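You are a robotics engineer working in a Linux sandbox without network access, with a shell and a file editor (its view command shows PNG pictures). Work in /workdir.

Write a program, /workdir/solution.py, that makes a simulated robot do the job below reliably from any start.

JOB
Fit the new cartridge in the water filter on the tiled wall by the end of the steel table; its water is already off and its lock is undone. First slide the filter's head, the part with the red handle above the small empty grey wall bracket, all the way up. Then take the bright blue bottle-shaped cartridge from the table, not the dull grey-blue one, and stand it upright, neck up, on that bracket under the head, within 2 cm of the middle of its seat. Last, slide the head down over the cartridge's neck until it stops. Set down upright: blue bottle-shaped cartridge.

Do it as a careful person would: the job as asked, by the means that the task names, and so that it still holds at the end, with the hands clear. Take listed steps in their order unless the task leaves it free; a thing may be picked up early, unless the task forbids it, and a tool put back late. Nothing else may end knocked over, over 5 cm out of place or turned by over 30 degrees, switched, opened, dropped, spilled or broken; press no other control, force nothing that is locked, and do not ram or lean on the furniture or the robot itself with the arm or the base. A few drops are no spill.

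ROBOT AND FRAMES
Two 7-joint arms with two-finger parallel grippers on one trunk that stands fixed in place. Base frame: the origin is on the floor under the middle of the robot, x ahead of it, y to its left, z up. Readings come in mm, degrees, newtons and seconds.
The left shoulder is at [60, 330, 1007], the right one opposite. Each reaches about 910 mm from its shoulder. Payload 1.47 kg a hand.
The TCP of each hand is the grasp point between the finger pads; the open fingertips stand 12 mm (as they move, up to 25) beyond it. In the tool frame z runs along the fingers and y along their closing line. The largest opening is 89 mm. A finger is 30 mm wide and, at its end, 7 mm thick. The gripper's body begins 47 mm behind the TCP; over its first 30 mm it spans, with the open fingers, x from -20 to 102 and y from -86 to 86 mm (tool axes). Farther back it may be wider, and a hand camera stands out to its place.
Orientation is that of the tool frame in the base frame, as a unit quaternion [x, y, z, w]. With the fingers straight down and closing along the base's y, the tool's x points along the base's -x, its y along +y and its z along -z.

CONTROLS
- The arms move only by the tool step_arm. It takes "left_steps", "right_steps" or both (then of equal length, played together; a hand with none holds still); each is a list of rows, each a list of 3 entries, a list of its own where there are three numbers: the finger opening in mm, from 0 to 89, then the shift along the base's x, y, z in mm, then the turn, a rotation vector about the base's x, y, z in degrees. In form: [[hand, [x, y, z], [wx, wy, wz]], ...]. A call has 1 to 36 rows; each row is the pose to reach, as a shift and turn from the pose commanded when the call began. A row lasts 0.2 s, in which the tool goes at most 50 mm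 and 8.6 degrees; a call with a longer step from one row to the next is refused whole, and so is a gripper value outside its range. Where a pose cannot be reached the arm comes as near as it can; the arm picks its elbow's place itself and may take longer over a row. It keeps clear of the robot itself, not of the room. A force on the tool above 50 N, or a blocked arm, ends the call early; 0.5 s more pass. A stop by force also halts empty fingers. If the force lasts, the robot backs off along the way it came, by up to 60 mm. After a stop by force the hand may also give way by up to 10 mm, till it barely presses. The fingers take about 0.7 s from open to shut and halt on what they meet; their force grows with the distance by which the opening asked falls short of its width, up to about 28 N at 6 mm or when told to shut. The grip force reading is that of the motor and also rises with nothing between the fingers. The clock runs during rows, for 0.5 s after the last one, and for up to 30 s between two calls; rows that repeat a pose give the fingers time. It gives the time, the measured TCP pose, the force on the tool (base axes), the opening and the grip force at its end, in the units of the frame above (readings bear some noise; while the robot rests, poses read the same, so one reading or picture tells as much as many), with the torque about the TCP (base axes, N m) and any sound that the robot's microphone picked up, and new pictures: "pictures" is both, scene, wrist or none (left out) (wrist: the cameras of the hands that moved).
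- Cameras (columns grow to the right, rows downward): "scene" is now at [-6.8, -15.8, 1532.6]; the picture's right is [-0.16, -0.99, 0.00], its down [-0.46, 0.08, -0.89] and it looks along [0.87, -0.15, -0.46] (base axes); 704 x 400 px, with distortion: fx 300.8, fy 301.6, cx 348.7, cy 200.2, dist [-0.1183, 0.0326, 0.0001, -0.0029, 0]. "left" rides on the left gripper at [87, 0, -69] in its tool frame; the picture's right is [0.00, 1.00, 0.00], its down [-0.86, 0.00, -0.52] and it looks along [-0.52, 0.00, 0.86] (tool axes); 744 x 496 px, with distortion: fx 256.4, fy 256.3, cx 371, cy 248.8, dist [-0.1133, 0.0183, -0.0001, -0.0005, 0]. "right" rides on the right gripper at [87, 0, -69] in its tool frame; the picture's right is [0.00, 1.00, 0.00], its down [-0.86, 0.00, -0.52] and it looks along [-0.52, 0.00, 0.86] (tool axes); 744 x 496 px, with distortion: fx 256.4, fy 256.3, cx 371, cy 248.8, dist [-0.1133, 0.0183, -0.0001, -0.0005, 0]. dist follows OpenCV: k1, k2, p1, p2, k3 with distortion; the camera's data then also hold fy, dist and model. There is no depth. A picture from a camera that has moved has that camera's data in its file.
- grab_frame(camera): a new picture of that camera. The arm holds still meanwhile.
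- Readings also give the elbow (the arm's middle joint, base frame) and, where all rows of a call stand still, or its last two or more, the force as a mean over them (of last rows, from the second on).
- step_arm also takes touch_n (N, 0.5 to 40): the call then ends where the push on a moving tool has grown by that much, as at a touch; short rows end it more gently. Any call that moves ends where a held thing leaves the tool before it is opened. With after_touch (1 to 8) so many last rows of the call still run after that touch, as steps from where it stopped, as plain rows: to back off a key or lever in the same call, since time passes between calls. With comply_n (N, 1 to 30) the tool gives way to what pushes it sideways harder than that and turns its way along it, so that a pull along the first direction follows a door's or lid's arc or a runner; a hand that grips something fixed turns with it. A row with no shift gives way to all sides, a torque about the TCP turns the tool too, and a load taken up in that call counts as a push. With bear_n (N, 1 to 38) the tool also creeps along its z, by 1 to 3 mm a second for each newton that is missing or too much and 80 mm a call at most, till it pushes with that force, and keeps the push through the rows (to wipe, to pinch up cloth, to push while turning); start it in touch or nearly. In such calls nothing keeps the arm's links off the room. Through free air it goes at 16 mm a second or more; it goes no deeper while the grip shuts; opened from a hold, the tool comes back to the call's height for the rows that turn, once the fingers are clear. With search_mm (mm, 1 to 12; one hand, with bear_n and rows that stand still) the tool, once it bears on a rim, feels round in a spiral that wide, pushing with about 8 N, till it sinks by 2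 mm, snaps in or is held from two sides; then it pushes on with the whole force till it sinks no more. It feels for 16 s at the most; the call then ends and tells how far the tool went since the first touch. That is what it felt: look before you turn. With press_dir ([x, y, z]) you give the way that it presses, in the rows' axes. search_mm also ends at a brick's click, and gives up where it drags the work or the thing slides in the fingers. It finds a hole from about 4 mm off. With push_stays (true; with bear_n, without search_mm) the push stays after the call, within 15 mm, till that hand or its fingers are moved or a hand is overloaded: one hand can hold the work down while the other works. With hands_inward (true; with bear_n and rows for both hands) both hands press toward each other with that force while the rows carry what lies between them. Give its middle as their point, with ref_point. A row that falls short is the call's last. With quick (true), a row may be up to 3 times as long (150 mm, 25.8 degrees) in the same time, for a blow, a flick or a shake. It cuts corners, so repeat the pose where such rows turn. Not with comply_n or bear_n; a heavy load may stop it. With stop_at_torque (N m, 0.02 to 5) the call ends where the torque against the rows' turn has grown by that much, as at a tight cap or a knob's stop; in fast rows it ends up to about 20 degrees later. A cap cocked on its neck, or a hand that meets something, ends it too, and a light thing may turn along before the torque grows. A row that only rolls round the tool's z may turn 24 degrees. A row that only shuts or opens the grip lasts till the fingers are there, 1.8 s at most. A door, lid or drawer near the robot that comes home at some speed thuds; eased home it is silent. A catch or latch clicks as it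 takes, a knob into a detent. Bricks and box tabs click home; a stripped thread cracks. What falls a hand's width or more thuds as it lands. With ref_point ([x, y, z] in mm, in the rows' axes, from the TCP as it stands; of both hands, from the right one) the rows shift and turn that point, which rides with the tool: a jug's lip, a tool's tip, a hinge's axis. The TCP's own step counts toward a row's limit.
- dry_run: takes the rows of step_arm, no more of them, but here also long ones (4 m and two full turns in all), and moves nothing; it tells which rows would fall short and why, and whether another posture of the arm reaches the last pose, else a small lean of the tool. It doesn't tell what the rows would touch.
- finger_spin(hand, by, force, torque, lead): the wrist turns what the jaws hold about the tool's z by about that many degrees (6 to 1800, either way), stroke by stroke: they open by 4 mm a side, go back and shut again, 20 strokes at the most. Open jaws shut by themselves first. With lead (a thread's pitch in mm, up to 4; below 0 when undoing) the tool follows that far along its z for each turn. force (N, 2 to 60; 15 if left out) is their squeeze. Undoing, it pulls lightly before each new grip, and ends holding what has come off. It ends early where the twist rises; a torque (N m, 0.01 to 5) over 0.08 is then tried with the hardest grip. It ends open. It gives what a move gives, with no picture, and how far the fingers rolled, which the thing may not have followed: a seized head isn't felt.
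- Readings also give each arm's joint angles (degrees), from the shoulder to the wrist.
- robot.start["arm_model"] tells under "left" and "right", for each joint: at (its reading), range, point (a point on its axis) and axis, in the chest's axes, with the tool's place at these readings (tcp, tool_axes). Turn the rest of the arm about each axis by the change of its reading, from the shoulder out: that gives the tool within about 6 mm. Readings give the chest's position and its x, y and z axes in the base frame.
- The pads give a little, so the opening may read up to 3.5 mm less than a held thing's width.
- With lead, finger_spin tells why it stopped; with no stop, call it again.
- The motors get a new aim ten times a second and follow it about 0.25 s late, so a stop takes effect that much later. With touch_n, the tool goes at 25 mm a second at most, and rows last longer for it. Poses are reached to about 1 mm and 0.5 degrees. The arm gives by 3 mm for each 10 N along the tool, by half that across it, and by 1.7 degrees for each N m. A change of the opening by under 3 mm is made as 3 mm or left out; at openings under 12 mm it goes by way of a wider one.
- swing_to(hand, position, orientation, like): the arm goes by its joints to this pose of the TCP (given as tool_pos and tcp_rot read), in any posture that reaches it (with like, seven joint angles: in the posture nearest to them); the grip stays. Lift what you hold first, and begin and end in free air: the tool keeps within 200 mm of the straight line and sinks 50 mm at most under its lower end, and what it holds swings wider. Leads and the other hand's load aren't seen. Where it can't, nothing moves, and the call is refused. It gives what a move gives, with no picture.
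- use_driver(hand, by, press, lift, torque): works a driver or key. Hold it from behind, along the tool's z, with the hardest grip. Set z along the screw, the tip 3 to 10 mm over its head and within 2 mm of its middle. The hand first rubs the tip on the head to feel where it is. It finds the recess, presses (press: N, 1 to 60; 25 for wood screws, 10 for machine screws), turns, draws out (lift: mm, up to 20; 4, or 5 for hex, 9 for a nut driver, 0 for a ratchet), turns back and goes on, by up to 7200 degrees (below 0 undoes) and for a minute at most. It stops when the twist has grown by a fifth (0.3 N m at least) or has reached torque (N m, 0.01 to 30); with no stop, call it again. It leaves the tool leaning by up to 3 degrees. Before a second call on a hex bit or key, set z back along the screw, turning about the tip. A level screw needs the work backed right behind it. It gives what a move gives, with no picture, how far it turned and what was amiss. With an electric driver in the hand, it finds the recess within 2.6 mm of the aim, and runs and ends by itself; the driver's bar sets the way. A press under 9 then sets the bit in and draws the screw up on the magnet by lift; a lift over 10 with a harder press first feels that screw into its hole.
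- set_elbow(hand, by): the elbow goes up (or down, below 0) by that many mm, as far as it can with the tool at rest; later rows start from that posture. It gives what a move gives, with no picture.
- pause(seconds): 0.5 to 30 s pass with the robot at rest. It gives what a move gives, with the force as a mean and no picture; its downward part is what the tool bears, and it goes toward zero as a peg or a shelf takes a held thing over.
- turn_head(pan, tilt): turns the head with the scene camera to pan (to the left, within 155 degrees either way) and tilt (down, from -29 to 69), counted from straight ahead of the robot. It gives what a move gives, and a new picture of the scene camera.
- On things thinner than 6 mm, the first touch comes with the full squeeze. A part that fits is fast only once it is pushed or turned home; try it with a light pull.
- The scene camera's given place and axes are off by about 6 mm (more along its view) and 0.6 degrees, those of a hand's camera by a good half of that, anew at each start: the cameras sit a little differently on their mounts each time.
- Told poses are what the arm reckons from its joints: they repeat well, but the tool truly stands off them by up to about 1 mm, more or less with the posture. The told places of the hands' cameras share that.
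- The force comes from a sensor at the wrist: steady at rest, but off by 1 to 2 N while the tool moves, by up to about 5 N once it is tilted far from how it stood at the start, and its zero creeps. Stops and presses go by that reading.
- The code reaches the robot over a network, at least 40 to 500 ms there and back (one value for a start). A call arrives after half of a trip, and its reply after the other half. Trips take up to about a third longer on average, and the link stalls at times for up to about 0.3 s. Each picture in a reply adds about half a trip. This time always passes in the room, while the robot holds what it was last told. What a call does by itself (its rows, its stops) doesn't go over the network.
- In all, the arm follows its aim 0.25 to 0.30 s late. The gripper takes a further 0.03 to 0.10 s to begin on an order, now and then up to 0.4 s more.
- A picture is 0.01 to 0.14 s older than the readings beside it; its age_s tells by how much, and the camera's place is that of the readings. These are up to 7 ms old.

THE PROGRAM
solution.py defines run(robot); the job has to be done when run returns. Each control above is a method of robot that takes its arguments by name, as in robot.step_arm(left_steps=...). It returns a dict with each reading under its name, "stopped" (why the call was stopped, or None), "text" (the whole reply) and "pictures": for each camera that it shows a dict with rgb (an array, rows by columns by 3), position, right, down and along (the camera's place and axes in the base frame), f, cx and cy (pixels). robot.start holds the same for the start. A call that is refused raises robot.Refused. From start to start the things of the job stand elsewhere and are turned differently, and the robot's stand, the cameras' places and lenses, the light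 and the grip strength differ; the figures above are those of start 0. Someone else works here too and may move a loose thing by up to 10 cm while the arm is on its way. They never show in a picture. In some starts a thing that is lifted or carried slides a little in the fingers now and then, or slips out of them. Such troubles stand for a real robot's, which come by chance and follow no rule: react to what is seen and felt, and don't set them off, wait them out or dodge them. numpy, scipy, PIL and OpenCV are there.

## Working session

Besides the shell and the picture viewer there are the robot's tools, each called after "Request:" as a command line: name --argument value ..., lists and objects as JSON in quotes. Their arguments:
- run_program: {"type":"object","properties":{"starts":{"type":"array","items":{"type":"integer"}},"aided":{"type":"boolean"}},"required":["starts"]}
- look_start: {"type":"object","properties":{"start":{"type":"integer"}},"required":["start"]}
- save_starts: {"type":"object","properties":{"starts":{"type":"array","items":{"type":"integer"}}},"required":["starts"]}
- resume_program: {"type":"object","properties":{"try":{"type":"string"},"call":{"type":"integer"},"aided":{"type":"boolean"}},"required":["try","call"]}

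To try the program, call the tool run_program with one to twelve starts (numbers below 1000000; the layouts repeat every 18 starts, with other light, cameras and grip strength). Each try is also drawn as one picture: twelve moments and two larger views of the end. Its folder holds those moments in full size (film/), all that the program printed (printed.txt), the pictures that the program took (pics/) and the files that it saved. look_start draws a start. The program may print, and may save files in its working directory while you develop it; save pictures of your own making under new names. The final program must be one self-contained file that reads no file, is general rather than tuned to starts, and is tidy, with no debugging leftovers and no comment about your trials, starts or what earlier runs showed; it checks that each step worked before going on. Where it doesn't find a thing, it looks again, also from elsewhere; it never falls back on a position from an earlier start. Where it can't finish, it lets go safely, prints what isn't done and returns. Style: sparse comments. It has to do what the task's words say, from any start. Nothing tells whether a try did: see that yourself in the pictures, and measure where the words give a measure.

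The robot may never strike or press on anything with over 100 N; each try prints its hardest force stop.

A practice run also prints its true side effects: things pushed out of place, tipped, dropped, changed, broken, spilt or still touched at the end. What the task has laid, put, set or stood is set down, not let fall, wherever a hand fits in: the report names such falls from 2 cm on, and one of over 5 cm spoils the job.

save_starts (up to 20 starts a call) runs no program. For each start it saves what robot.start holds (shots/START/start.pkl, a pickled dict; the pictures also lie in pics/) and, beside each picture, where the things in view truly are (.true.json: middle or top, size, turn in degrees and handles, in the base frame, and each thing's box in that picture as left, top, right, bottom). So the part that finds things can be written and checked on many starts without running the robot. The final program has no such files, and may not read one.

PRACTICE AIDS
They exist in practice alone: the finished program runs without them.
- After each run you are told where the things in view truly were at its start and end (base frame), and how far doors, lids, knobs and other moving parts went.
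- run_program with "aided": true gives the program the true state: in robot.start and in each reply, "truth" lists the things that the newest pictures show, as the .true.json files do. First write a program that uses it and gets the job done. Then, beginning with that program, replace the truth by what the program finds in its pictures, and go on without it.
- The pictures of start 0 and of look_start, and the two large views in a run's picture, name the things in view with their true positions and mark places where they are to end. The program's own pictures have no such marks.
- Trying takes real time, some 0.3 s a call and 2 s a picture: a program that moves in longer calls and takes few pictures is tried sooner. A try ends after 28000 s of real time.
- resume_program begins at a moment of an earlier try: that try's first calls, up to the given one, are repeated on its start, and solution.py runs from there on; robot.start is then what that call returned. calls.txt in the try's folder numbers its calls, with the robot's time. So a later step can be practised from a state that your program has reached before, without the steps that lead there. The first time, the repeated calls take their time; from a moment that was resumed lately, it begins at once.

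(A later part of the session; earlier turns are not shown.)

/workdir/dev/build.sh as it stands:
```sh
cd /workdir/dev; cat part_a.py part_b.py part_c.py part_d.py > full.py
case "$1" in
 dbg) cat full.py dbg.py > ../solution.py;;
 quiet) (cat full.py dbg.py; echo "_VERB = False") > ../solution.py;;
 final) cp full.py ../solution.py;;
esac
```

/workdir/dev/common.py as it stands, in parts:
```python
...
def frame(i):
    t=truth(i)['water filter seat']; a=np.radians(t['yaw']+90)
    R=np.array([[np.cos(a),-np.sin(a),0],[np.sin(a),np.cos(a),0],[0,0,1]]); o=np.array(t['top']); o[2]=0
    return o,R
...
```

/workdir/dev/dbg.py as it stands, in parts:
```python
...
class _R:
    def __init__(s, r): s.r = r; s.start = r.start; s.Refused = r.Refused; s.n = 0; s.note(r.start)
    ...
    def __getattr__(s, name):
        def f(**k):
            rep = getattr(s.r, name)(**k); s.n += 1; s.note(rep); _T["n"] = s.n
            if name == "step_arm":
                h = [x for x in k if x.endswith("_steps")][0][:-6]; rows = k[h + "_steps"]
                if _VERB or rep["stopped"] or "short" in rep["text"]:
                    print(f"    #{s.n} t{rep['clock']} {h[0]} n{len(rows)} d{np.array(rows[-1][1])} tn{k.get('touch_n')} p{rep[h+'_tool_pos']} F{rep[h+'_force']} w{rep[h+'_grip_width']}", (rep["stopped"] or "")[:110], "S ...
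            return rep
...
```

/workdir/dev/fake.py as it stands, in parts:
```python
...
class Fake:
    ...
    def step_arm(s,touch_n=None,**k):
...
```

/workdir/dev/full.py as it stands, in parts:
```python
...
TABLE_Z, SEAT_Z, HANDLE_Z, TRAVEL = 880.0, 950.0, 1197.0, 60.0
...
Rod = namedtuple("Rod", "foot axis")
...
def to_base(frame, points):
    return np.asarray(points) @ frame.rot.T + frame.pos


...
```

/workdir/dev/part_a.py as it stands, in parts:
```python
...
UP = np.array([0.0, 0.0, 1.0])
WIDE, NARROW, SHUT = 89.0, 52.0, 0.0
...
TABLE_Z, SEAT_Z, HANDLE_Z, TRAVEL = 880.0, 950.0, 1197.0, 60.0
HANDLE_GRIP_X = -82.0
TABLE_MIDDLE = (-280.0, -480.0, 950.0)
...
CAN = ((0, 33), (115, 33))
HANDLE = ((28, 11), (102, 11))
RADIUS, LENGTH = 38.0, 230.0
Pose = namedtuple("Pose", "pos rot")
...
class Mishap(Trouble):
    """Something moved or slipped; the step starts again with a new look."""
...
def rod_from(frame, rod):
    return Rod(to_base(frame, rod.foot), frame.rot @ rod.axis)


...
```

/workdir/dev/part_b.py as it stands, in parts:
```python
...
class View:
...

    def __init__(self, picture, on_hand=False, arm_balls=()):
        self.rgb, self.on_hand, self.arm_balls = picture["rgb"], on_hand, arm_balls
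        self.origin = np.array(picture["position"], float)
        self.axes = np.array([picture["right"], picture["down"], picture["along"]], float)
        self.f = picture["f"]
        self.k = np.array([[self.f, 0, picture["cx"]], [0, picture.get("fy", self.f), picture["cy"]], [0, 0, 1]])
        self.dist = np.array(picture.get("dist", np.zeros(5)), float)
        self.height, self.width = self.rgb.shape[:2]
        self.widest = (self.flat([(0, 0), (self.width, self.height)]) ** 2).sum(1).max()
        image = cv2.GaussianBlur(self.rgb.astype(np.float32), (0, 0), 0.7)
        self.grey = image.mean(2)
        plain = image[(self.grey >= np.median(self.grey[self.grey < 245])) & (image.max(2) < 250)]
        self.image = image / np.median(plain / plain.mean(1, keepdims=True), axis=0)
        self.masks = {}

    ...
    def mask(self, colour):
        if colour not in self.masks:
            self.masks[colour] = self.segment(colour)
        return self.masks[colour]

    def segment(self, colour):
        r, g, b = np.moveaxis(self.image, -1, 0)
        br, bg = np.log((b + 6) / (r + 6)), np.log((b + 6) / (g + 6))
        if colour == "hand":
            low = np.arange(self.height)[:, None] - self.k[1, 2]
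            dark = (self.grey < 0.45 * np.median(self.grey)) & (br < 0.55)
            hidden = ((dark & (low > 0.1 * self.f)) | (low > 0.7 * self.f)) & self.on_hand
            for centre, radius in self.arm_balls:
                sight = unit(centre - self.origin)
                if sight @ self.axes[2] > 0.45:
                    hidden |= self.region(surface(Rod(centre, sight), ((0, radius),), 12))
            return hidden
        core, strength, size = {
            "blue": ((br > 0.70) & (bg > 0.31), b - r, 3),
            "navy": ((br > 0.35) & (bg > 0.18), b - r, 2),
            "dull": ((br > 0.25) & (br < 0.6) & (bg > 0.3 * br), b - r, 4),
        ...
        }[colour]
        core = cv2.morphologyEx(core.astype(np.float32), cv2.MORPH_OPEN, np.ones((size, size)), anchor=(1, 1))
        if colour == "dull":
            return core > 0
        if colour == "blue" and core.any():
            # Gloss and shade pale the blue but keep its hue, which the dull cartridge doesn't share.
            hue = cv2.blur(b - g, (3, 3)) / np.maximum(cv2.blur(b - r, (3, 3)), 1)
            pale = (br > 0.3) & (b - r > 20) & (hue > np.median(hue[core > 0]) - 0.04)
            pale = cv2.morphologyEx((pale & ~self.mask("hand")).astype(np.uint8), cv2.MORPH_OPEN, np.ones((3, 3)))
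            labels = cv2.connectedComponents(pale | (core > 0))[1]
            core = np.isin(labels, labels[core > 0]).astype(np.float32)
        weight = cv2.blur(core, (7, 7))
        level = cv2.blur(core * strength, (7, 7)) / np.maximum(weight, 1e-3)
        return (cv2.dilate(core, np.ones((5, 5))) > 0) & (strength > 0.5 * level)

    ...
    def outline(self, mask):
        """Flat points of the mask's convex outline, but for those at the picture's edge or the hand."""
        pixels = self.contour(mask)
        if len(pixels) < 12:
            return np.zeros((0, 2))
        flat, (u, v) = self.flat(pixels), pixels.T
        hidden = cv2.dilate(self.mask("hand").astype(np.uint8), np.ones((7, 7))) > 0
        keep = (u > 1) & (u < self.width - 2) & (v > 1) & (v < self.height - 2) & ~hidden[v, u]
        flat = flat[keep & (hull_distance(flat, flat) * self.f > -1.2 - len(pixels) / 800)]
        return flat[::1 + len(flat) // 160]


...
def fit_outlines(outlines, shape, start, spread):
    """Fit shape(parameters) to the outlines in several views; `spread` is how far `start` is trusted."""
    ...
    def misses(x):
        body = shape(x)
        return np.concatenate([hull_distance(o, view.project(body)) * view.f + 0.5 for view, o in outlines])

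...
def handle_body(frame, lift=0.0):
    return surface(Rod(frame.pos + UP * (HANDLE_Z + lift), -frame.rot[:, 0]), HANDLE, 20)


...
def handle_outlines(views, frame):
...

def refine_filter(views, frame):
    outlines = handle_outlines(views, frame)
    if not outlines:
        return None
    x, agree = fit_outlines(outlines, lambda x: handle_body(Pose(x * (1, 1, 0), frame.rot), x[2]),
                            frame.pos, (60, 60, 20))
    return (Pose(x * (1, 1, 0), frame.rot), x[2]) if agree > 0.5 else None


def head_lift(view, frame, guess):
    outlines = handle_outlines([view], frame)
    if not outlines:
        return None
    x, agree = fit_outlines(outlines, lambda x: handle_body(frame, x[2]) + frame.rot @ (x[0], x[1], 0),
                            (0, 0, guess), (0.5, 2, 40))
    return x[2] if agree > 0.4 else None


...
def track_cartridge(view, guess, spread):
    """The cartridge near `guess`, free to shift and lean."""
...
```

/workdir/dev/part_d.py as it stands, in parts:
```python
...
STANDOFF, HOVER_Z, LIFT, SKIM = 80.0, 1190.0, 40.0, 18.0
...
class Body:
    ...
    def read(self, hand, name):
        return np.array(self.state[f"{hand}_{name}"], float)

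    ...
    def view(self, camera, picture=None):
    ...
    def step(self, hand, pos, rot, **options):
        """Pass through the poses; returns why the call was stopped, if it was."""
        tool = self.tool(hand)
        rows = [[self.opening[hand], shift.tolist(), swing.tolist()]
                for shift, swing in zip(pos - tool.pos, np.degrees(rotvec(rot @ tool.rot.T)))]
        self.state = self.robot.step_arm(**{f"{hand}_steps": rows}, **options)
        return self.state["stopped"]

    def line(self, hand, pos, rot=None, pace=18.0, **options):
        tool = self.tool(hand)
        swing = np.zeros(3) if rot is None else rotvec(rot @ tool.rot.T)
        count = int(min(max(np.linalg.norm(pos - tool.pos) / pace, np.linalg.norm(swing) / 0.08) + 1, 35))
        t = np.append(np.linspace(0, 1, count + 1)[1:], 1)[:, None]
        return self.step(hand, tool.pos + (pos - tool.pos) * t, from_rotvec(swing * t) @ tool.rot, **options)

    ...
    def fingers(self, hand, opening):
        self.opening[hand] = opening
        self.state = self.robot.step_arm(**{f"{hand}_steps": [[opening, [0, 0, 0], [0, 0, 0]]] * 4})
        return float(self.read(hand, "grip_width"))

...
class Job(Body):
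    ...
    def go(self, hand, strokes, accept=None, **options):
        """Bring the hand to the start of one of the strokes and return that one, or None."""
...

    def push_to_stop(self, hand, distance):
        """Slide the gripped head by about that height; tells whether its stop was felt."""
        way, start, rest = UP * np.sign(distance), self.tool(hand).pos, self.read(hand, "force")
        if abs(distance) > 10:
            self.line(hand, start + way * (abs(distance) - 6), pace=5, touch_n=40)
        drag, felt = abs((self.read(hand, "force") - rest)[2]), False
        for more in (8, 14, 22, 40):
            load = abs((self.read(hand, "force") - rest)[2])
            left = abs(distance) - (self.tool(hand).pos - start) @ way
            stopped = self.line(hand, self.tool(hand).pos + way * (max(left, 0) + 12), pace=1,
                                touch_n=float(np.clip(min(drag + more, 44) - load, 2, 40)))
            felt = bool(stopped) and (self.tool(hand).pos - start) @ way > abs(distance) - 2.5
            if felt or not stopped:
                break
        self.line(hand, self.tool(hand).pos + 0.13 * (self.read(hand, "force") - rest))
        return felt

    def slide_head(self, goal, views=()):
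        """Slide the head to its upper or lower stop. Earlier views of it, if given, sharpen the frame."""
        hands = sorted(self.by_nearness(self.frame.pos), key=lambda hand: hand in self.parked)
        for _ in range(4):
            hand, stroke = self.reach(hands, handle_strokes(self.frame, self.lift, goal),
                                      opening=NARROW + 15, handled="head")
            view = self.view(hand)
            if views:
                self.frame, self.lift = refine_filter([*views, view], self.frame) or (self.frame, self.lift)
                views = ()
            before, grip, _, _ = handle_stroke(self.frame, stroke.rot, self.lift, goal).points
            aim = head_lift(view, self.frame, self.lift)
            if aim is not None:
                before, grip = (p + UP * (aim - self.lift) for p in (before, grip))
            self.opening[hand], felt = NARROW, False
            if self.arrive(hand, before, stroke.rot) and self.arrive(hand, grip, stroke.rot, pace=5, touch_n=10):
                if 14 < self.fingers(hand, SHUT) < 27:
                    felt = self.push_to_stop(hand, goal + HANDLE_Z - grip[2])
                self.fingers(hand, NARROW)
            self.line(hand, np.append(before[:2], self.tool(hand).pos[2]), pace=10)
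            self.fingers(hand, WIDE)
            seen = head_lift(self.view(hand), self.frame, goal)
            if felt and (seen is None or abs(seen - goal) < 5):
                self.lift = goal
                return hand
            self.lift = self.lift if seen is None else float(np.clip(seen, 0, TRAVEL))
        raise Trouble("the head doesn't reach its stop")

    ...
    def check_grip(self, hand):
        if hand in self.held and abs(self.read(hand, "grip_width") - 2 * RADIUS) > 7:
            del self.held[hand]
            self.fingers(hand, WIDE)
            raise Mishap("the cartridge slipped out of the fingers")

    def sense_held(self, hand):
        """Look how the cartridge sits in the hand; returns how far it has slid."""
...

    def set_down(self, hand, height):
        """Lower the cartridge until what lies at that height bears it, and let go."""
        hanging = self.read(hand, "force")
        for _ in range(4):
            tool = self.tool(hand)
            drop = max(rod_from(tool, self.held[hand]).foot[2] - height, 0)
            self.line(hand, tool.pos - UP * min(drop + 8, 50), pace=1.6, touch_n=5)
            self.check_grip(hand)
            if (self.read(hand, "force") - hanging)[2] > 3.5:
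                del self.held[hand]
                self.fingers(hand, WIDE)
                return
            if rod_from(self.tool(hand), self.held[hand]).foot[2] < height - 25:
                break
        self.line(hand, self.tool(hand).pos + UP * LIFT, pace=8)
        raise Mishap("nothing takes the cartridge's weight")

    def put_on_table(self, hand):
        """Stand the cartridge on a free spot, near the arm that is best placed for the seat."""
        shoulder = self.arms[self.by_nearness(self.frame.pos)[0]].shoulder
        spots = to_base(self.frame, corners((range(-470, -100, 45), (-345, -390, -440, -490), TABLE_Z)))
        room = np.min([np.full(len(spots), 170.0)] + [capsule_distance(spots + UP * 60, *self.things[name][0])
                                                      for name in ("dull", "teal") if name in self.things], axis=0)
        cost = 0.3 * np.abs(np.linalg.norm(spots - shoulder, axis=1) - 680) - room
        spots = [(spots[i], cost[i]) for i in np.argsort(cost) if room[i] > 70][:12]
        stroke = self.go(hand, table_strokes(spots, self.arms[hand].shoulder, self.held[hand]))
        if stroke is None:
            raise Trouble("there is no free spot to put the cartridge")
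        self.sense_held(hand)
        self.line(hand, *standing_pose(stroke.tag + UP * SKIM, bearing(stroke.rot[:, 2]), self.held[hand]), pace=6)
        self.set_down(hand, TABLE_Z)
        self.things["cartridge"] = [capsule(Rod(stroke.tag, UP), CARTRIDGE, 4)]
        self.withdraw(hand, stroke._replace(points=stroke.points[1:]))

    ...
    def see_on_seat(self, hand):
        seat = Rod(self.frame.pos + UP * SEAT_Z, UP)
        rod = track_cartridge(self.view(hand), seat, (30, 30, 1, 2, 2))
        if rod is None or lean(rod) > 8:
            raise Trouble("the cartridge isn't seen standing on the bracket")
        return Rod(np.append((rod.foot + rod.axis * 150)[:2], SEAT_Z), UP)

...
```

```bash
cd /workdir/dev; python3 - <<'EOF'
s=open('part_a.py').read()
s=s.replace("HANDLE = ((28, 11), (102, 11))","HANDLE = ((28, 10), (102, 10))").replace("HANDLE_GRIP_X = -82.0","HANDLE_GRIP_X = -86.0")
open('part_a.py','w').write(s)
s=open('part_b.py').read()
s=s.replace("* view.f + 0.5 for view, o in outlines])","* view.f + 0.9 for view, o in outlines])")
old=s[s.index("def refine_filter"):s.index("def head_lift")]
s=s.replace(old,'''def refine_filter(views, frame):
    """Frame and the head's lift from close views of the handle. A head that seems near a stop is at it."""
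    outlines = handle_outlines(views, frame)
    if not outlines:
        return None
    x, agree = fit_outlines(outlines, lambda x: handle_body(Pose(x * (1, 1, 0), frame.rot), x[2]),
                            frame.pos, (60, 60, 20))
    stop = TRAVEL * round(x[2] / TRAVEL)
    if abs(x[2] - stop) < 10:
        x, _ = fit_outlines(outlines, lambda x: handle_body(Pose(x * (1, 1, 0), frame.rot), stop), (*x[:2], stop), 20.0)
    return (Pose(x * (1, 1, 0), frame.rot), x[2]) if agree > 0.5 else None


''')
open('part_b.py','w').write(s)
s=open('part_d.py').read()
old=s[s.index("    def push_to_stop"):s.index("    def slide_head")]
s=s.replace(old,'''    def push_to_stop(self, hand, distance):
        """Slide the gripped head by about that height; tells whether its stop was felt."""
        way, start, rest = UP * np.sign(distance), self.tool(hand).pos, self.read(hand, "force")

        def left():
            return abs(distance) - (self.tool(hand).pos - start) @ way

        def load():
            return (rest - self.read(hand, "force")) @ way

        drag = 0.0
        for _ in range(5):
            if left() > 12 and load() < 40:
                self.line(hand, self.tool(hand).pos + way * min(left() - 7, 30), pace=5, touch_n=44 - max(load(), 4))
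                drag = max(drag, load())
        for more in (8, 16, 40):
            stopped = self.line(hand, self.tool(hand).pos + way * 55, pace=1.6,
                                touch_n=np.clip(min(drag + more, 44) - load(), 2, 40))
            if not stopped or left() < 3:
                break
        felt = bool(stopped) and left() < 3
        for _ in range(4):
            if load() > 4:
                self.line(hand, self.tool(hand).pos - way * 0.4 * load())
        return felt

''')
old=s[s.index("    def set_down"):s.index("    def put_on_table")]
s=s.replace(old,'''    def set_down(self, hand, height):
        """Lower the cartridge until it touches down at about that height, and let go."""
        for _ in range(3):
            tool = self.tool(hand)
            above = rod_from(tool, self.held[hand]).foot[2] - height
            touched = self.line(hand, tool.pos - UP * np.clip(above + 18, 8, 55), pace=1.6, touch_n=5)
            self.check_grip(hand)
            self.sense_held(hand)
            above = rod_from(self.tool(hand), self.held[hand]).foot[2] - height
            if touched and abs(above) < 10:
                self.line(hand, self.tool(hand).pos - UP * 1.5)
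                del self.held[hand]
                self.fingers(hand, WIDE)
                return
            if above < -10:
                break
        self.line(hand, self.tool(hand).pos + UP * (SKIM - min(above, 0)), pace=5)
        raise Mishap("nothing takes the cartridge's weight")

''')
s=s.replace('''        self.state = self.robot.step_arm(**{f"{hand}_steps": rows}, **options)
''','''        self.state = self.robot.step_arm(**{f"{hand}_steps": rows}, **{k: float(v) for k, v in options.items()})
''')
open('part_d.py','w').write(s)
s=open('dbg.py').read()
s=s.replace('''(rep["stopped"] or "")[:110]''','''(rep["stopped"] or "").replace("the force on the tool changed by as much as was asked", "TOUCH").replace("the commanded pose now lies", "cmd")[8:260]''')
open('dbg.py','w').write(s)
EOF
sh build.sh dbg
```

```text
(no output)
```

Request:
run_program --starts '[0]' --aided true

```text
start 0: the program ran to its end; ended at 155 s after 72 calls; force stops 0; side effects: none; picture: runs/008_start0/film.png
truly, at the start (base frame, mm): filter head middle [768.0, 100.0, 1205.0], slid to -0.0 (shut 0.0, open 60.0); new filter cartridge middle [562.0, -292.0, 995.0], turned -84.0 degrees; water filter seat top [782.0, 100.0, 950.0], turned -90.0 degrees; water filter flush button middle [725.0, 100.0, 1325.0], slid to -0.0 (shut 0.0, open 4.0)
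truly, at the end (base frame, mm): filter head middle [768.0, 100.0, 1205.0], slid to -0.0 (shut 0.0, open 60.0); new filter cartridge middle [780.0, 100.0, 1065.0], turned 1.0 degrees; water filter seat top [782.0, 100.0, 950.0], turned -90.0 degrees; water filter flush button middle [725.0, 100.0, 1325.0], slid to -0.0 (shut 0.0, open 4.0); filter head lock middle [777.0, 18.0, 1219.0], turned to 90.0 degrees (shut 0.0, open 90.0); measuring jug middle [700.0, 324.0, 1025.0], turned -90.0 degrees; water filter valve middle [783.0, 7.0, 1570.0], turned to -0.0 degrees (shut 0.0, open 90.0)
truly, parts that move: filter head slides from 0 (shut) to 60 (open) mm: -0 at the start, -0 to 60 on the way, -0 at the end; water filter flush button slides from 0 (shut) to 4 (open) mm: -0 at the start, -0 to -0 on the way, -0 at the end; water filter valve turns from 0 (shut) to 90 (open) degrees: -0 at the start, -0 to -0 on the way, -0 at the end; filter head lock turns from 0 (shut) to 90 (open) degrees: 90 at the start, 90 to 90 on the way, 90 at the end
 99.6 1082.1] lean0.0 ERR[ 1.3 -0.4 -1.9] tilt0
#52 t114.4 cpu16 sense_held right 0.5164224058069533
    #53 t118.7 r n23 d[  0.    0.  -35.1] tn5.0 p[781.5, 99.2, 1079.6] F[-0.2, -2.3, -2.9] w75.1 in row 17 (right hand): TOUCH; cmd on the row's line, as far along as the tool got 
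  #54 track_cartridge: mid[ 782.1   99.2 1063. ] lean0.2 ERR[ 2.1  0.2 -2. ] tilt0
#54 t118.7 cpu16 sense_held right 0.6783371527725872
    #55 t120.2 r n2 d[ 0.   0.  -1.5] tnNone p[781.2, 99.3, 1079.7] F[0.4, -3.3, -1.4] w75.1  
    #56 t123.2 r n4 d[0 0 0] tnNone p[781.3, 99.4, 1078.8] F[-0.9, -2.8, 1.2] w88.8  
#56 t123.2 cpu16 set_down right 950.0 
    #57 t126.5 r n13 d[-90.    0.6   0. ] tnNone p[690.8, 100.2, 1077.4] F[-0.6, -2.6, 0.8] w88.8  
  #58 camera_shift: [-2.2  0.8  8.1]
  #58 track_cartridge: mid[ 781.6   98.5 1063.7] lean0.7 ERR[ 1.6 -1.5 -1.3] tilt0
#58 t126.5 cpu17 put_on_seat right True
#58 t126.5 cpu17 park left 
    #59 t130.6 r n9 d[-74.5   0.3 179.6] tnNone p[616.3, 100.2, 1256.7] F[-0.6, -2.6, 0.8] w88.8  
#59 t130.6 cpu18 travel right True
  #60 camera_shift: [-2.5  0.6  8. ]
  #60 head_lift: (np.float64(58.203989213335724), 60.0)
    #61 t132.0 r n2 d[-0.   0.3 -1.5] tnNone p[616.2, 100.2, 1256.0] F[-0.6, -2.6, 0.8] w52.0  
    #62 t136.2 r n18 d[80.1 -0.2 -0.8] tn10.0 p[696.5, 100.3, 1254.5] F[-1.1, -2.9, 0.7] w52.0  
    #63 t138.1 r n4 d[0 0 0] tnNone p[696.4, 99.9, 1254.6] F[-2.6, -5.2, 1.1] w20.0  
    #64 t140.4 r n8 d[  0.   0. -30.] tn40.0 p[696.7, 99.8, 1247.1] F[4.3, 0.3, 20.8] w20.0  
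    #65 t142.7 r n8 d[  0.   0. -30.] tn24.3 p[696.7, 99.8, 1218.3] F[2.9, -0.1, 21.0] w20.0  
    #66 t144.2 r n4 d[  0.    0.  -14.9] tn24.1 p[696.7, 99.8, 1202.7] F[2.2, -0.8, 21.1] w20.0  
    #67 t147.6 r n36 d[  0.   0. -55.] tn8.0 p[696.8, 99.7, 1192.7] F[-0.7, -4.0, 0.9] w20.0 in row 14 (right hand): TOUCH; cmd on the row's line, as far along as the tool got 
#67 t147.6 cpu18 push_to_stop right -58.20398921333572 True
    #68 t149.5 r n4 d[0 0 0] tnNone p[696.8, 99.8, 1192.7] F[-0.8, -3.0, 0.9] w52.4  
    #69 t152.2 r n10 d[-80.5   0.7   0. ] tnNone p[616.7, 99.8, 1193.0] F[-0.7, -2.9, 0.9] w52.4  
    #70 t154.1 r n4 d[0 0 0] tnNone p[616.6, 99.9, 1192.8] F[-0.8, -2.7, 1.0] w88.8  
  #71 camera_shift: [-2.3  1.   8. ]
  #71 head_lift: (np.float64(-2.298554351276365), -0.0)
#71 t154.1 cpu18 slide_head 0.0 
  #72 track_cartridge: mid[ 782.1   98.3 1106.6] lean5.3 ERR[ 2.1 -1.7 41.6] tilt0
Done: the cartridge stands on the bracket and the head is down.
```

View /workdir/runs/008_start0/film.png

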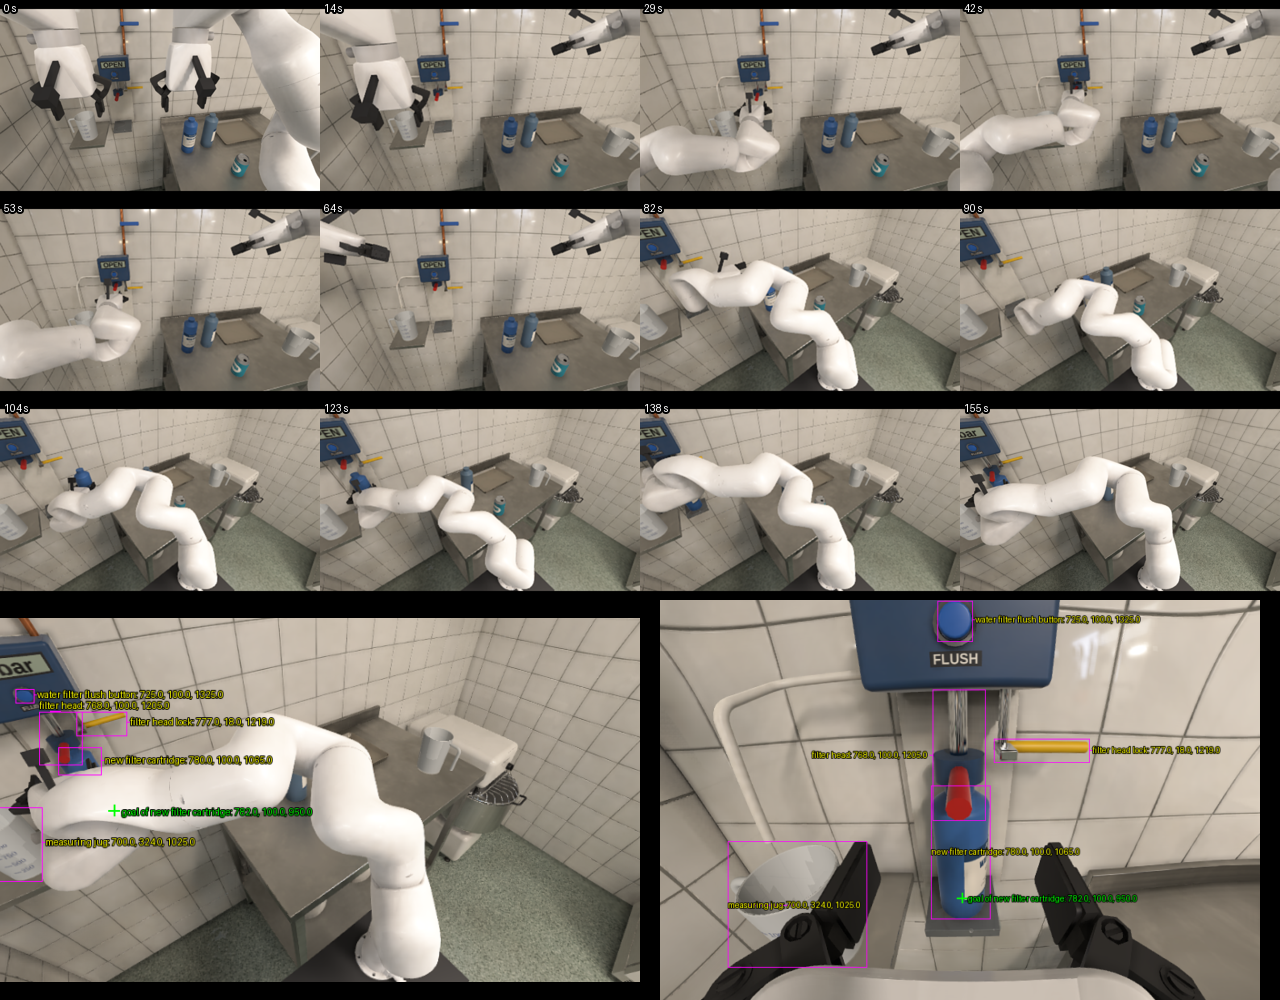

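```bash
cd /workdir; sed -n '14,88p' runs/008_start0/printed.txt | cut -c1-150
```

```text
#8 t24.0 cpu3 travel left True
  #9 camera_shift: None
  #9 refine_filter: ('[781.   99.6] yaw -0.4 ERR[-1.  -0.4]', np.float64(0.0))
#9 t24.0 cpu3 park right 
    #10 t29.4 l n14 d[ 77.  -59.3 -40. ] tnNone p[614.8, 100.4, 1198.2] F[0.4, 0.1, 0.5] w88.8  
#10 t29.4 cpu5 travel left True
  #11 camera_shift: [-1.3  2.5  6.4]
  #11 refine_filter: ('[782.3  99.4] yaw -0.4 ERR[ 0.3 -0.6]', np.float64(0.0))
  #11 head_lift: (np.float64(-3.4342069119534235), -0.0)
    #12 t30.9 l n2 d[ 1.5  0.1 -4.6] tnNone p[616.1, 100.9, 1192.8] F[0.3, 0.0, 0.7] w52.0  
    #13 t35.1 l n18 d[80.2 -0.9  0.8] tn10.0 p[696.4, 99.8, 1194.0] F[0.1, 0.1, 0.5] w52.0  
    #14 t37.0 l n4 d[0 0 0] tnNone p[696.5, 99.9, 1193.9] F[1.2, -0.1, 0.3] w20.0  
    #15 t39.3 l n8 d[ 0.  0. 30.] tn40.0 p[696.5, 99.8, 1209.4] F[-4.9, 2.2, -21.9] w20.0  
    #16 t41.6 l n8 d[ 0.  0. 30.] tn21.8 p[696.6, 99.8, 1238.1] F[-6.6, 3.4, -22.6] w20.0  
    #17 t43.0 l n4 d[ 0.   0.  12.2] tn21.099999999999998 p[696.4, 99.7, 1251.0] F[-6.9, 3.2, -22.7] w20.0  
    #18 t45.6 l n36 d[ 0.  0. 55.] tn8.0 p[696.7, 99.8, 1256.0] F[-0.5, -0.2, -9.0] w20.0 in row 9 (left hand): TOUCH; cmd on the row's line, as far a
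    #19 t46.6 l n2 d[ 0.   0.  -3.7] tnNone p[696.7, 99.8, 1255.8] F[1.4, -1.3, -3.8] w20.0  
    #20 t47.7 l n2 d[ 0.   0.  -1.6] tnNone p[696.7, 99.8, 1255.7] F[0.0, -0.3, 2.4] w20.0  
#20 t47.7 cpu5 push_to_stop left 63.434206911953424 True
    #21 t50.0 l n4 d[0 0 0] tnNone p[696.7, 99.8, 1255.7] F[0.3, 0.2, 0.2] w52.4  
    #22 t52.7 l n10 d[-80.4   0.7   0. ] tnNone p[615.7, 100.5, 1250.8] F[0.4, 0.3, 0.4] w52.4  
    #23 t54.6 l n4 d[0 0 0] tnNone p[615.9, 100.5, 1250.7] F[0.3, 0.2, 0.6] w88.8  
  #24 camera_shift: [-1.6  2.2  6.4]
  #24 head_lift: (np.float64(56.66589097143198), 60.0)
#24 t54.6 cpu5 slide_head 60.0 
    #25 t58.6 l n12 d[-102.2  -45.4  258.8] tnNone p[513.5, 54.7, 1509.4] F[0.4, 0.3, 0.2] w88.8  
    #26 t61.4 l n11 d[-131.    50.6  163.4] tnNone p[382.2, 105.2, 1672.8] F[0.5, 0.3, -0.4] w88.8  
    #27 t64.3 l n11 d[  53.9   88.  -192.8] tnNone p[436.7, 193.4, 1479.3] F[0.3, 0.3, -0.3] w88.8  
#27 t64.3 cpu5 travel left True
#27 t64.3 cpu6 park left 
#27 t64.3 cpu6 park right 
  #29 camera_shift: None
  #30 camera_shift: None
  #30 find_other: ('dull', (array([-194., -524.,  880.]), np.float64(1.0)))
  #30 find_other: ('teal', (array([-440., -592.,  880.]), np.float64(1.0)))
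  #30 find_cartridge: (3, 'mid[ 564.9 -289.8  995. ] lean0.0 ERR[2.9 2.2 0. ] tilt0')
#30 t65.8 cpu9 park left 
    #31 t75.2 r n13 d[  46.4  -18.9 -129.5] tnNone p[501.4, -417.3, 1350.0] F[0.0, -1.1, 0.4] w88.8  
    #32 t78.5 r n13 d[ 17.8  -0.2 -85.8] tnNone p[518.6, -417.9, 1264.3] F[-1.2, 1.0, 0.0] w88.8  
    #33 t81.8 r n13 d[ 39.8 209.8 -74.3] tnNone p[558.3, -208.1, 1190.9] F[-2.7, 0.8, 0.5] w88.8  
#33 t81.8 cpu11 travel right True
  #35 camera_shift: None
  #36 camera_shift: None
  #36 find_other: ('dull', (array([-206., -534.,  880.]), np.float64(1.0)))
  #36 find_other: ('teal', None)
  #36 find_cartridge: (3, 'mid[ 559.9 -294.7  995. ] lean0.0 ERR[-2.1 -2.7  0. ] tilt0')
#36 t82.9 cpu14 allows right True
    #37 t86.8 r n2 d[-4.9 -4.6 -0.9] tnNone p[553.3, -212.4, 1189.1] F[-2.6, 0.9, 0.3] w88.8  
    #38 t89.9 r n11 d[   0.1   -0.6 -179.1] tnNone p[553.9, -213.4, 1009.9] F[-2.6, 0.6, 0.4] w88.8  
  #39 camera_shift: [-1.8  0.2  7.1]
  #39 find_cartridge: (1, 'mid[ 560.4 -295.6  995. ] lean0.0 ERR[-1.6 -3.6  0. ] tilt0')
    #40 t92.4 r n7 d[  3.4 -44.3   0.1] tnNone p[556.8, -257.2, 1010.7] F[-2.7, 0.8, 0.2] w88.8  
  #41 camera_shift: None
  #41 find_cartridge: (1, 'mid[ 560.7 -295.9  995. ] lean0.0 ERR[-1.3 -3.9  0. ] tilt0')
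    #42 t94.9 r n6 d[  3.8 -36.7  -0.7] tnNone p[561.0, -294.6, 1009.7] F[-2.6, 0.9, 0.3] w88.8  
  #43 camera_shift: None
  #43 find_cartridge: (1, 'mid[ 560.8 -296.2  995. ] lean0.0 ERR[-1.2 -4.2  0. ] tilt0')
    #44 t97.2 r n4 d[0 0 0] tnNone p[561.4, -294.4, 1009.9] F[-2.3, 0.7, 0.1] w75.1  
    #45 t99.3 r n7 d[-0.8  0.5 40.1] tnNone p[560.0, -293.7, 1049.3] F[-2.7, 0.8, -8.6] w75.1  
  #46 track_cartridge: mid[ 559.3 -294.8 1032.8] lean0.5 ERR[-0.7 -2.8 -1.2] tilt0
#46 t99.3 cpu15 sense_held right 2.1354118097325046
#46 t99.3 cpu15 grip right 
#46 t99.3 cpu15 take 
    #47 t103.5 r n10 d[111.2 194.1  29.2] tnNone p[671.4, -99.7, 1078.8] F[-2.1, -1.4, -8.4] w75.1  
    #48 t106.8 r n9 d[-20.4 200.   20.7] tnNone p[651.6, 100.2, 1099.0] F[-1.1, -2.7, -8.1] w75.1  
#48 t106.8 cpu16 travel right True
  #49 track_cartridge: mid[ 652.1  100.  1082.7] lean0.2 ERR[ 2.1 -1.  -2.3] tilt0
#49 t106.8 cpu16 sense_held right 1.2910719441382736
    #50 t108.2 r n2 d[0.2 0.1 0.3] tnNone p[652.0, 100.1, 1100.2] F[-0.9, -2.8, -8.1] w75.1  
#50 t108.2 cpu16 allows right True
    #51 t114.4 r n27 d[129.8  -0.7  -0.9] tn6.0 p[781.2, 99.3, 1098.4] F[-0.8, -2.7, -7.8] w75.1  
  #52 track_cartridge: mid[ 781.3   99.6 1082.1] lean0.0 ERR[ 1.3 -0.4 -1.9] tilt0
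#52 t114.4 cpu16 sense_held right 0.5164224058069533
    #53 t118.7 r n23 d[  0.    0.  -35.1] tn5.0 p[781.5, 99.2, 1079.6] F[-0.2, -2.3, -2.9] w75.1 in row 17 (right hand): TOUCH; cmd on the row's line,
  #54 track_cartridge: mid[ 782.1   99.2 1063. ] lean0.2 ERR[ 2.1  0.2 -2. ] tilt0
```

```bash
cd /workdir/dev; python3 - <<'EOF'
s=open('part_b.py').read()
s=s.replace('''    def __init__(self, picture, on_hand=False, arm_balls=()):
        self.rgb, self.on_hand, self.arm_balls = picture["rgb"], on_hand, arm_balls
''','''    def __init__(self, picture, on_hand=False, blockers=()):
        self.rgb, self.on_hand, self.blockers = picture["rgb"], on_hand, list(blockers)
''')
s=s.replace("in self.arm_balls:","in self.blockers:").replace('mask("hand")','mask("hidden")').replace('colour == "hand"','colour == "hidden"')
s=s.replace('''            pale = cv2.morphologyEx((pale & ~self.mask("hidden")).astype(np.uint8), cv2.MORPH_OPEN, np.ones((3, 3)))
            labels = cv2.connectedComponents(pale | (core > 0))[1]
            core = np.isin(labels, labels[core > 0]).astype(np.float32)
''','''            pale = cv2.morphologyEx(pale.astype(np.uint8), cv2.MORPH_OPEN, np.ones((3, 3)))
            labels = cv2.connectedComponents((pale | (core > 0)) & ~self.mask("hidden"))[1]
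            core = (np.isin(labels, labels[core > 0]) & (labels > 0)).astype(np.float32)
''')
s=s.replace("but for those at the picture's edge or the hand.","but for those at the picture's edge or something in front.")
open('part_b.py','w').write(s)
s=open('part_d.py').read()
s=s.replace('''        seat = Rod(self.frame.pos + UP * SEAT_Z, UP)
        rod = track_cartridge(self.view(hand), seat, (30, 30, 1, 2, 2))
''','''        view, z = self.view(hand), HANDLE_Z + self.lift
        view.blockers += [(to_base(self.frame, (x, 0, z)), r) for x, r in ((0, 38), (-50, 16), (-72, 15), (-94, 15))]
        rod = track_cartridge(view, Rod(self.frame.pos + UP * SEAT_Z, UP), (30, 30, 1, 2, 2))
''')
open('part_d.py','w').write(s)
s=open('dbg.py').read()
s=s.replace("_T = {}\n",'''_T = {}
import builtins as _b
def print(*a):
    with open("log.txt", "a") as f: _b.print(*a, file=f)
    if str(a[0])[:1] not in " #": _b.print(*a)
''')
open('dbg.py','w').write(s)
EOF
sh build.sh dbg
```

```text
(no output)
```

Request:
run_program --starts '[1,3,7,9,14,17]' --aided true

```text
start 1: the program ran to its end; ended at 236 s after 81 calls; force stops 0; side effects: none; picture: runs/009_start1/film.png
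truly, at the start (base frame, mm): filter head middle [614.0, 543.0, 1205.0], slid to -0.0 (shut 0.0, open 60.0); new filter cartridge middle [713.0, -48.0, 995.0], turned 146.0 degrees; water filter seat top [624.0, 553.0, 950.0], turned -45.0 degrees; measuring jug middle [407.0, 653.0, 1025.0], turned -45.0 degrees; water filter flush button middle [583.0, 513.0, 1325.0], slid to -0.0 (shut 0.0, open 4.0)
truly, at the end (base frame, mm): filter head middle [614.0, 543.0, 1251.0], slid to 45.9 (shut 0.0, open 60.0); new filter cartridge middle [713.0, -48.0, 995.0], turned 146.0 degrees; water filter seat top [624.0, 553.0, 950.0], turned -45.0 degrees; water filter flush button middle [583.0, 513.0, 1325.0], slid to -0.0 (shut 0.0, open 4.0)
truly, parts that move: filter head slides from 0 (shut) to 60 (open) mm: -0 at the start, -0 to 45.9 on the way, 45.9 at the end; water filter flush button slides from 0 (shut) to 4 (open) mm: -0 at the start, -0 to -0 on the way, -0 at the end; filter head lock turns from 0 (shut) to 90 (open) degrees: 90 at the start, 90 to 90 on the way, 90 at the end; water filter valve turns from 0 (shut) to 90 (open) degrees: -0 at the start, -0 to -0 on the way, -0 at the end
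Stopped: the head doesn't reach its stop. Not done: slide the head up; stand the cartridge on the bracket; slide the head down.

start 3: the program ran to its end; ended at 278 s after 84 calls; force stops 0; side effects: none; picture: runs/009_start3/film.png
truly, at the start (base frame, mm): filter head middle [868.0, 50.0, 1205.0], slid to -0.0 (shut 0.0, open 60.0); new filter cartridge middle [531.0, -405.0, 917.0], turned 43.0 degrees; water filter seat top [882.0, 50.0, 950.0], turned -90.0 degrees
truly, at the end (base frame, mm): filter head middle [868.0, 50.0, 1243.0], slid to 37.9 (shut 0.0, open 60.0); new filter cartridge middle [531.0, -405.0, 917.0], turned 43.0 degrees; water filter seat top [882.0, 50.0, 950.0], turned -90.0 degrees; water filter flush button middle [825.0, 50.0, 1325.0], slid to -0.0 (shut 0.0, open 4.0)
truly, parts that move: filter head slides from 0 (shut) to 60 (open) mm: -0 at the start, -0 to 37.9 on the way, 37.9 at the end; water filter flush button slides from 0 (shut) to 4 (open) mm: -0 at the start, -0 to -0 on the way, -0 at the end; filter head lock turns from 0 (shut) to 90 (open) degrees: 90 at the start, 90 to 90 on the way, 90 at the end
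Stopped: the head doesn't reach its stop. Not done: slide the head up; stand the cartridge on the bracket; slide the head down.

start 7: the program ran to its end; ended at 151 s after 68 calls; force stops 0; side effects: none; picture: runs/009_start7/film.png
truly, at the start (base frame, mm): filter head middle [718.0, 50.0, 1205.0], slid to -0.0 (shut 0.0, open 60.0); new filter cartridge middle [472.0, -379.0, 995.0], turned -1.0 degrees; water filter seat top [732.0, 50.0, 950.0], turned -90.0 degrees; measuring jug middle [650.0, 274.0, 1025.0], turned -90.0 degrees
truly, at the end (base frame, mm): filter head middle [718.0, 50.0, 1205.0], slid to -0.0 (shut 0.0, open 60.0); new filter cartridge middle [729.0, 50.0, 1065.0], turned 81.0 degrees; water filter seat top [732.0, 50.0, 950.0], turned -90.0 degrees; water filter flush button middle [675.0, 50.0, 1325.0], slid to -0.0 (shut 0.0, open 4.0); filter head lock middle [727.0, -32.0, 1219.0], turned to 90.0 degrees (shut 0.0, open 90.0); measuring jug middle [650.0, 274.0, 1025.0], turned -90.0 degrees; water filter valve middle [733.0, -43.0, 1570.0], turned to -0.0 degrees (shut 0.0, open 90.0)
truly, parts that move: filter head slides from 0 (shut) to 60 (open) mm: -0 at the start, -0 to 60 on the way, -0 at the end; water filter flush button slides from 0 (shut) to 4 (open) mm: -0 at the start, -0 to -0 on the way, -0 at the end; water filter valve turns from 0 (shut) to 90 (open) degrees: -0 at the start, -0 to -0 on the way, -0 at the end; filter head lock turns from 0 (shut) to 90 (open) degrees: 90 at the start, 90 to 90 on the way, 90 at the end
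Done: the cartridge stands on the bracket and the head is down.

start 9: the program ran to its end; ended at 215 s after 96 calls; force stops 0; side effects: none; picture: runs/009_start9/film.png
truly, at the start (base frame, mm): filter head middle [868.0, 0.0, 1205.0], slid to -0.0 (shut 0.0, open 60.0); new filter cartridge middle [457.0, -489.0, 995.0], turned -1.0 degrees; water filter seat top [882.0, 0.0, 950.0], turned -90.0 degrees
truly, at the end (base frame, mm): filter head middle [868.0, 0.0, 1205.0], slid to -0.0 (shut 0.0, open 60.0); new filter cartridge middle [879.0, 0.0, 1065.0], turned 118.0 degrees; water filter seat top [882.0, 0.0, 950.0], turned -90.0 degrees; water filter flush button middle [825.0, 0.0, 1325.0], slid to -0.0 (shut 0.0, open 4.0); filter head lock middle [877.0, -82.0, 1219.0], turned to 90.0 degrees (shut 0.0, open 90.0); measuring jug middle [800.0, 224.0, 1025.0], turned -90.0 degrees; water filter valve middle [883.0, -93.0, 1570.0], turned to -0.0 degrees (shut 0.0, open 90.0)
truly, parts that move: filter head slides from 0 (shut) to 60 (open) mm: -0 at the start, -0 to 60 on the way, -0 at the end; water filter flush button slides from 0 (shut) to 4 (open) mm: -0 at the start, -0 to -0 on the way, -0 at the end; filter head lock turns from 0 (shut) to 90 (open) degrees: 90 at the start, 90 to 90 on the way, 90 at the end; water filter valve turns from 0 (shut) to 90 (open) degrees: -0 at the start, -0 to -0 on the way, -0 at the end
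Done: the cartridge stands on the bracket and the head is down.

start 14: the program ran to its end; ended at 19 s after 12 calls; force stops 0; side effects: none; picture: runs/009_start14/film.png
truly, at the start (base frame, mm): new filter cartridge middle [687.0, 27.0, 995.0], turned -140.0 degrees
truly, at the end (base frame, mm): new filter cartridge middle [687.0, 27.0, 995.0], turned -140.0 degrees; water filter seat top [659.0, 659.0, 950.0], turned -45.0 degrees
truly, parts that move: filter head slides from 0 (shut) to 60 (open) mm: -0 at the start, -0 to -0 on the way, -0 at the end; water filter flush button slides from 0 (shut) to 4 (open) mm: -0 at the start, -0 to -0 on the way, -0 at the end
Stopped: the filter isn't in sight. Not done: slide the head up; stand the cartridge on the bracket; slide the head down.

start 17: the program ran to its end; ended at 225 s after 100 calls; force stops 0; side effects: none; picture: runs/009_start17/film.png
truly, at the start (base frame, mm): filter head middle [868.0, 50.0, 1205.0], slid to -0.0 (shut 0.0, open 60.0); new filter cartridge middle [757.0, -301.0, 995.0], turned -93.0 degrees; water filter seat top [882.0, 50.0, 950.0], turned -90.0 degrees
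truly, at the end (base frame, mm): filter head middle [868.0, 50.0, 1205.0], slid to -0.0 (shut 0.0, open 60.0); new filter cartridge middle [880.0, 50.0, 1065.0], turned 43.0 degrees; water filter seat top [882.0, 50.0, 950.0], turned -90.0 degrees; water filter flush button middle [825.0, 50.0, 1325.0], slid to -0.0 (shut 0.0, open 4.0); filter head lock middle [877.0, -32.0, 1219.0], turned to 90.0 degrees (shut 0.0, open 90.0); measuring jug middle [800.0, 274.0, 1025.0], turned -90.0 degrees
truly, parts that move: filter head slides from 0 (shut) to 60 (open) mm: -0 at the start, -0 to 60 on the way, -0 at the end; water filter flush button slides from 0 (shut) to 4 (open) mm: -0 at the start, -0 to -0 on the way, -0 at the end; filter head lock turns from 0 (shut) to 90 (open) degrees: 90 at the start, 90 to 90 on the way, 90 at the end; water filter valve turns from 0 (shut) to 90 (open) degrees: -0 at the start, -0 to -0 on the way, -0 at the end
Done: the cartridge stands on the bracket and the head is down.
```

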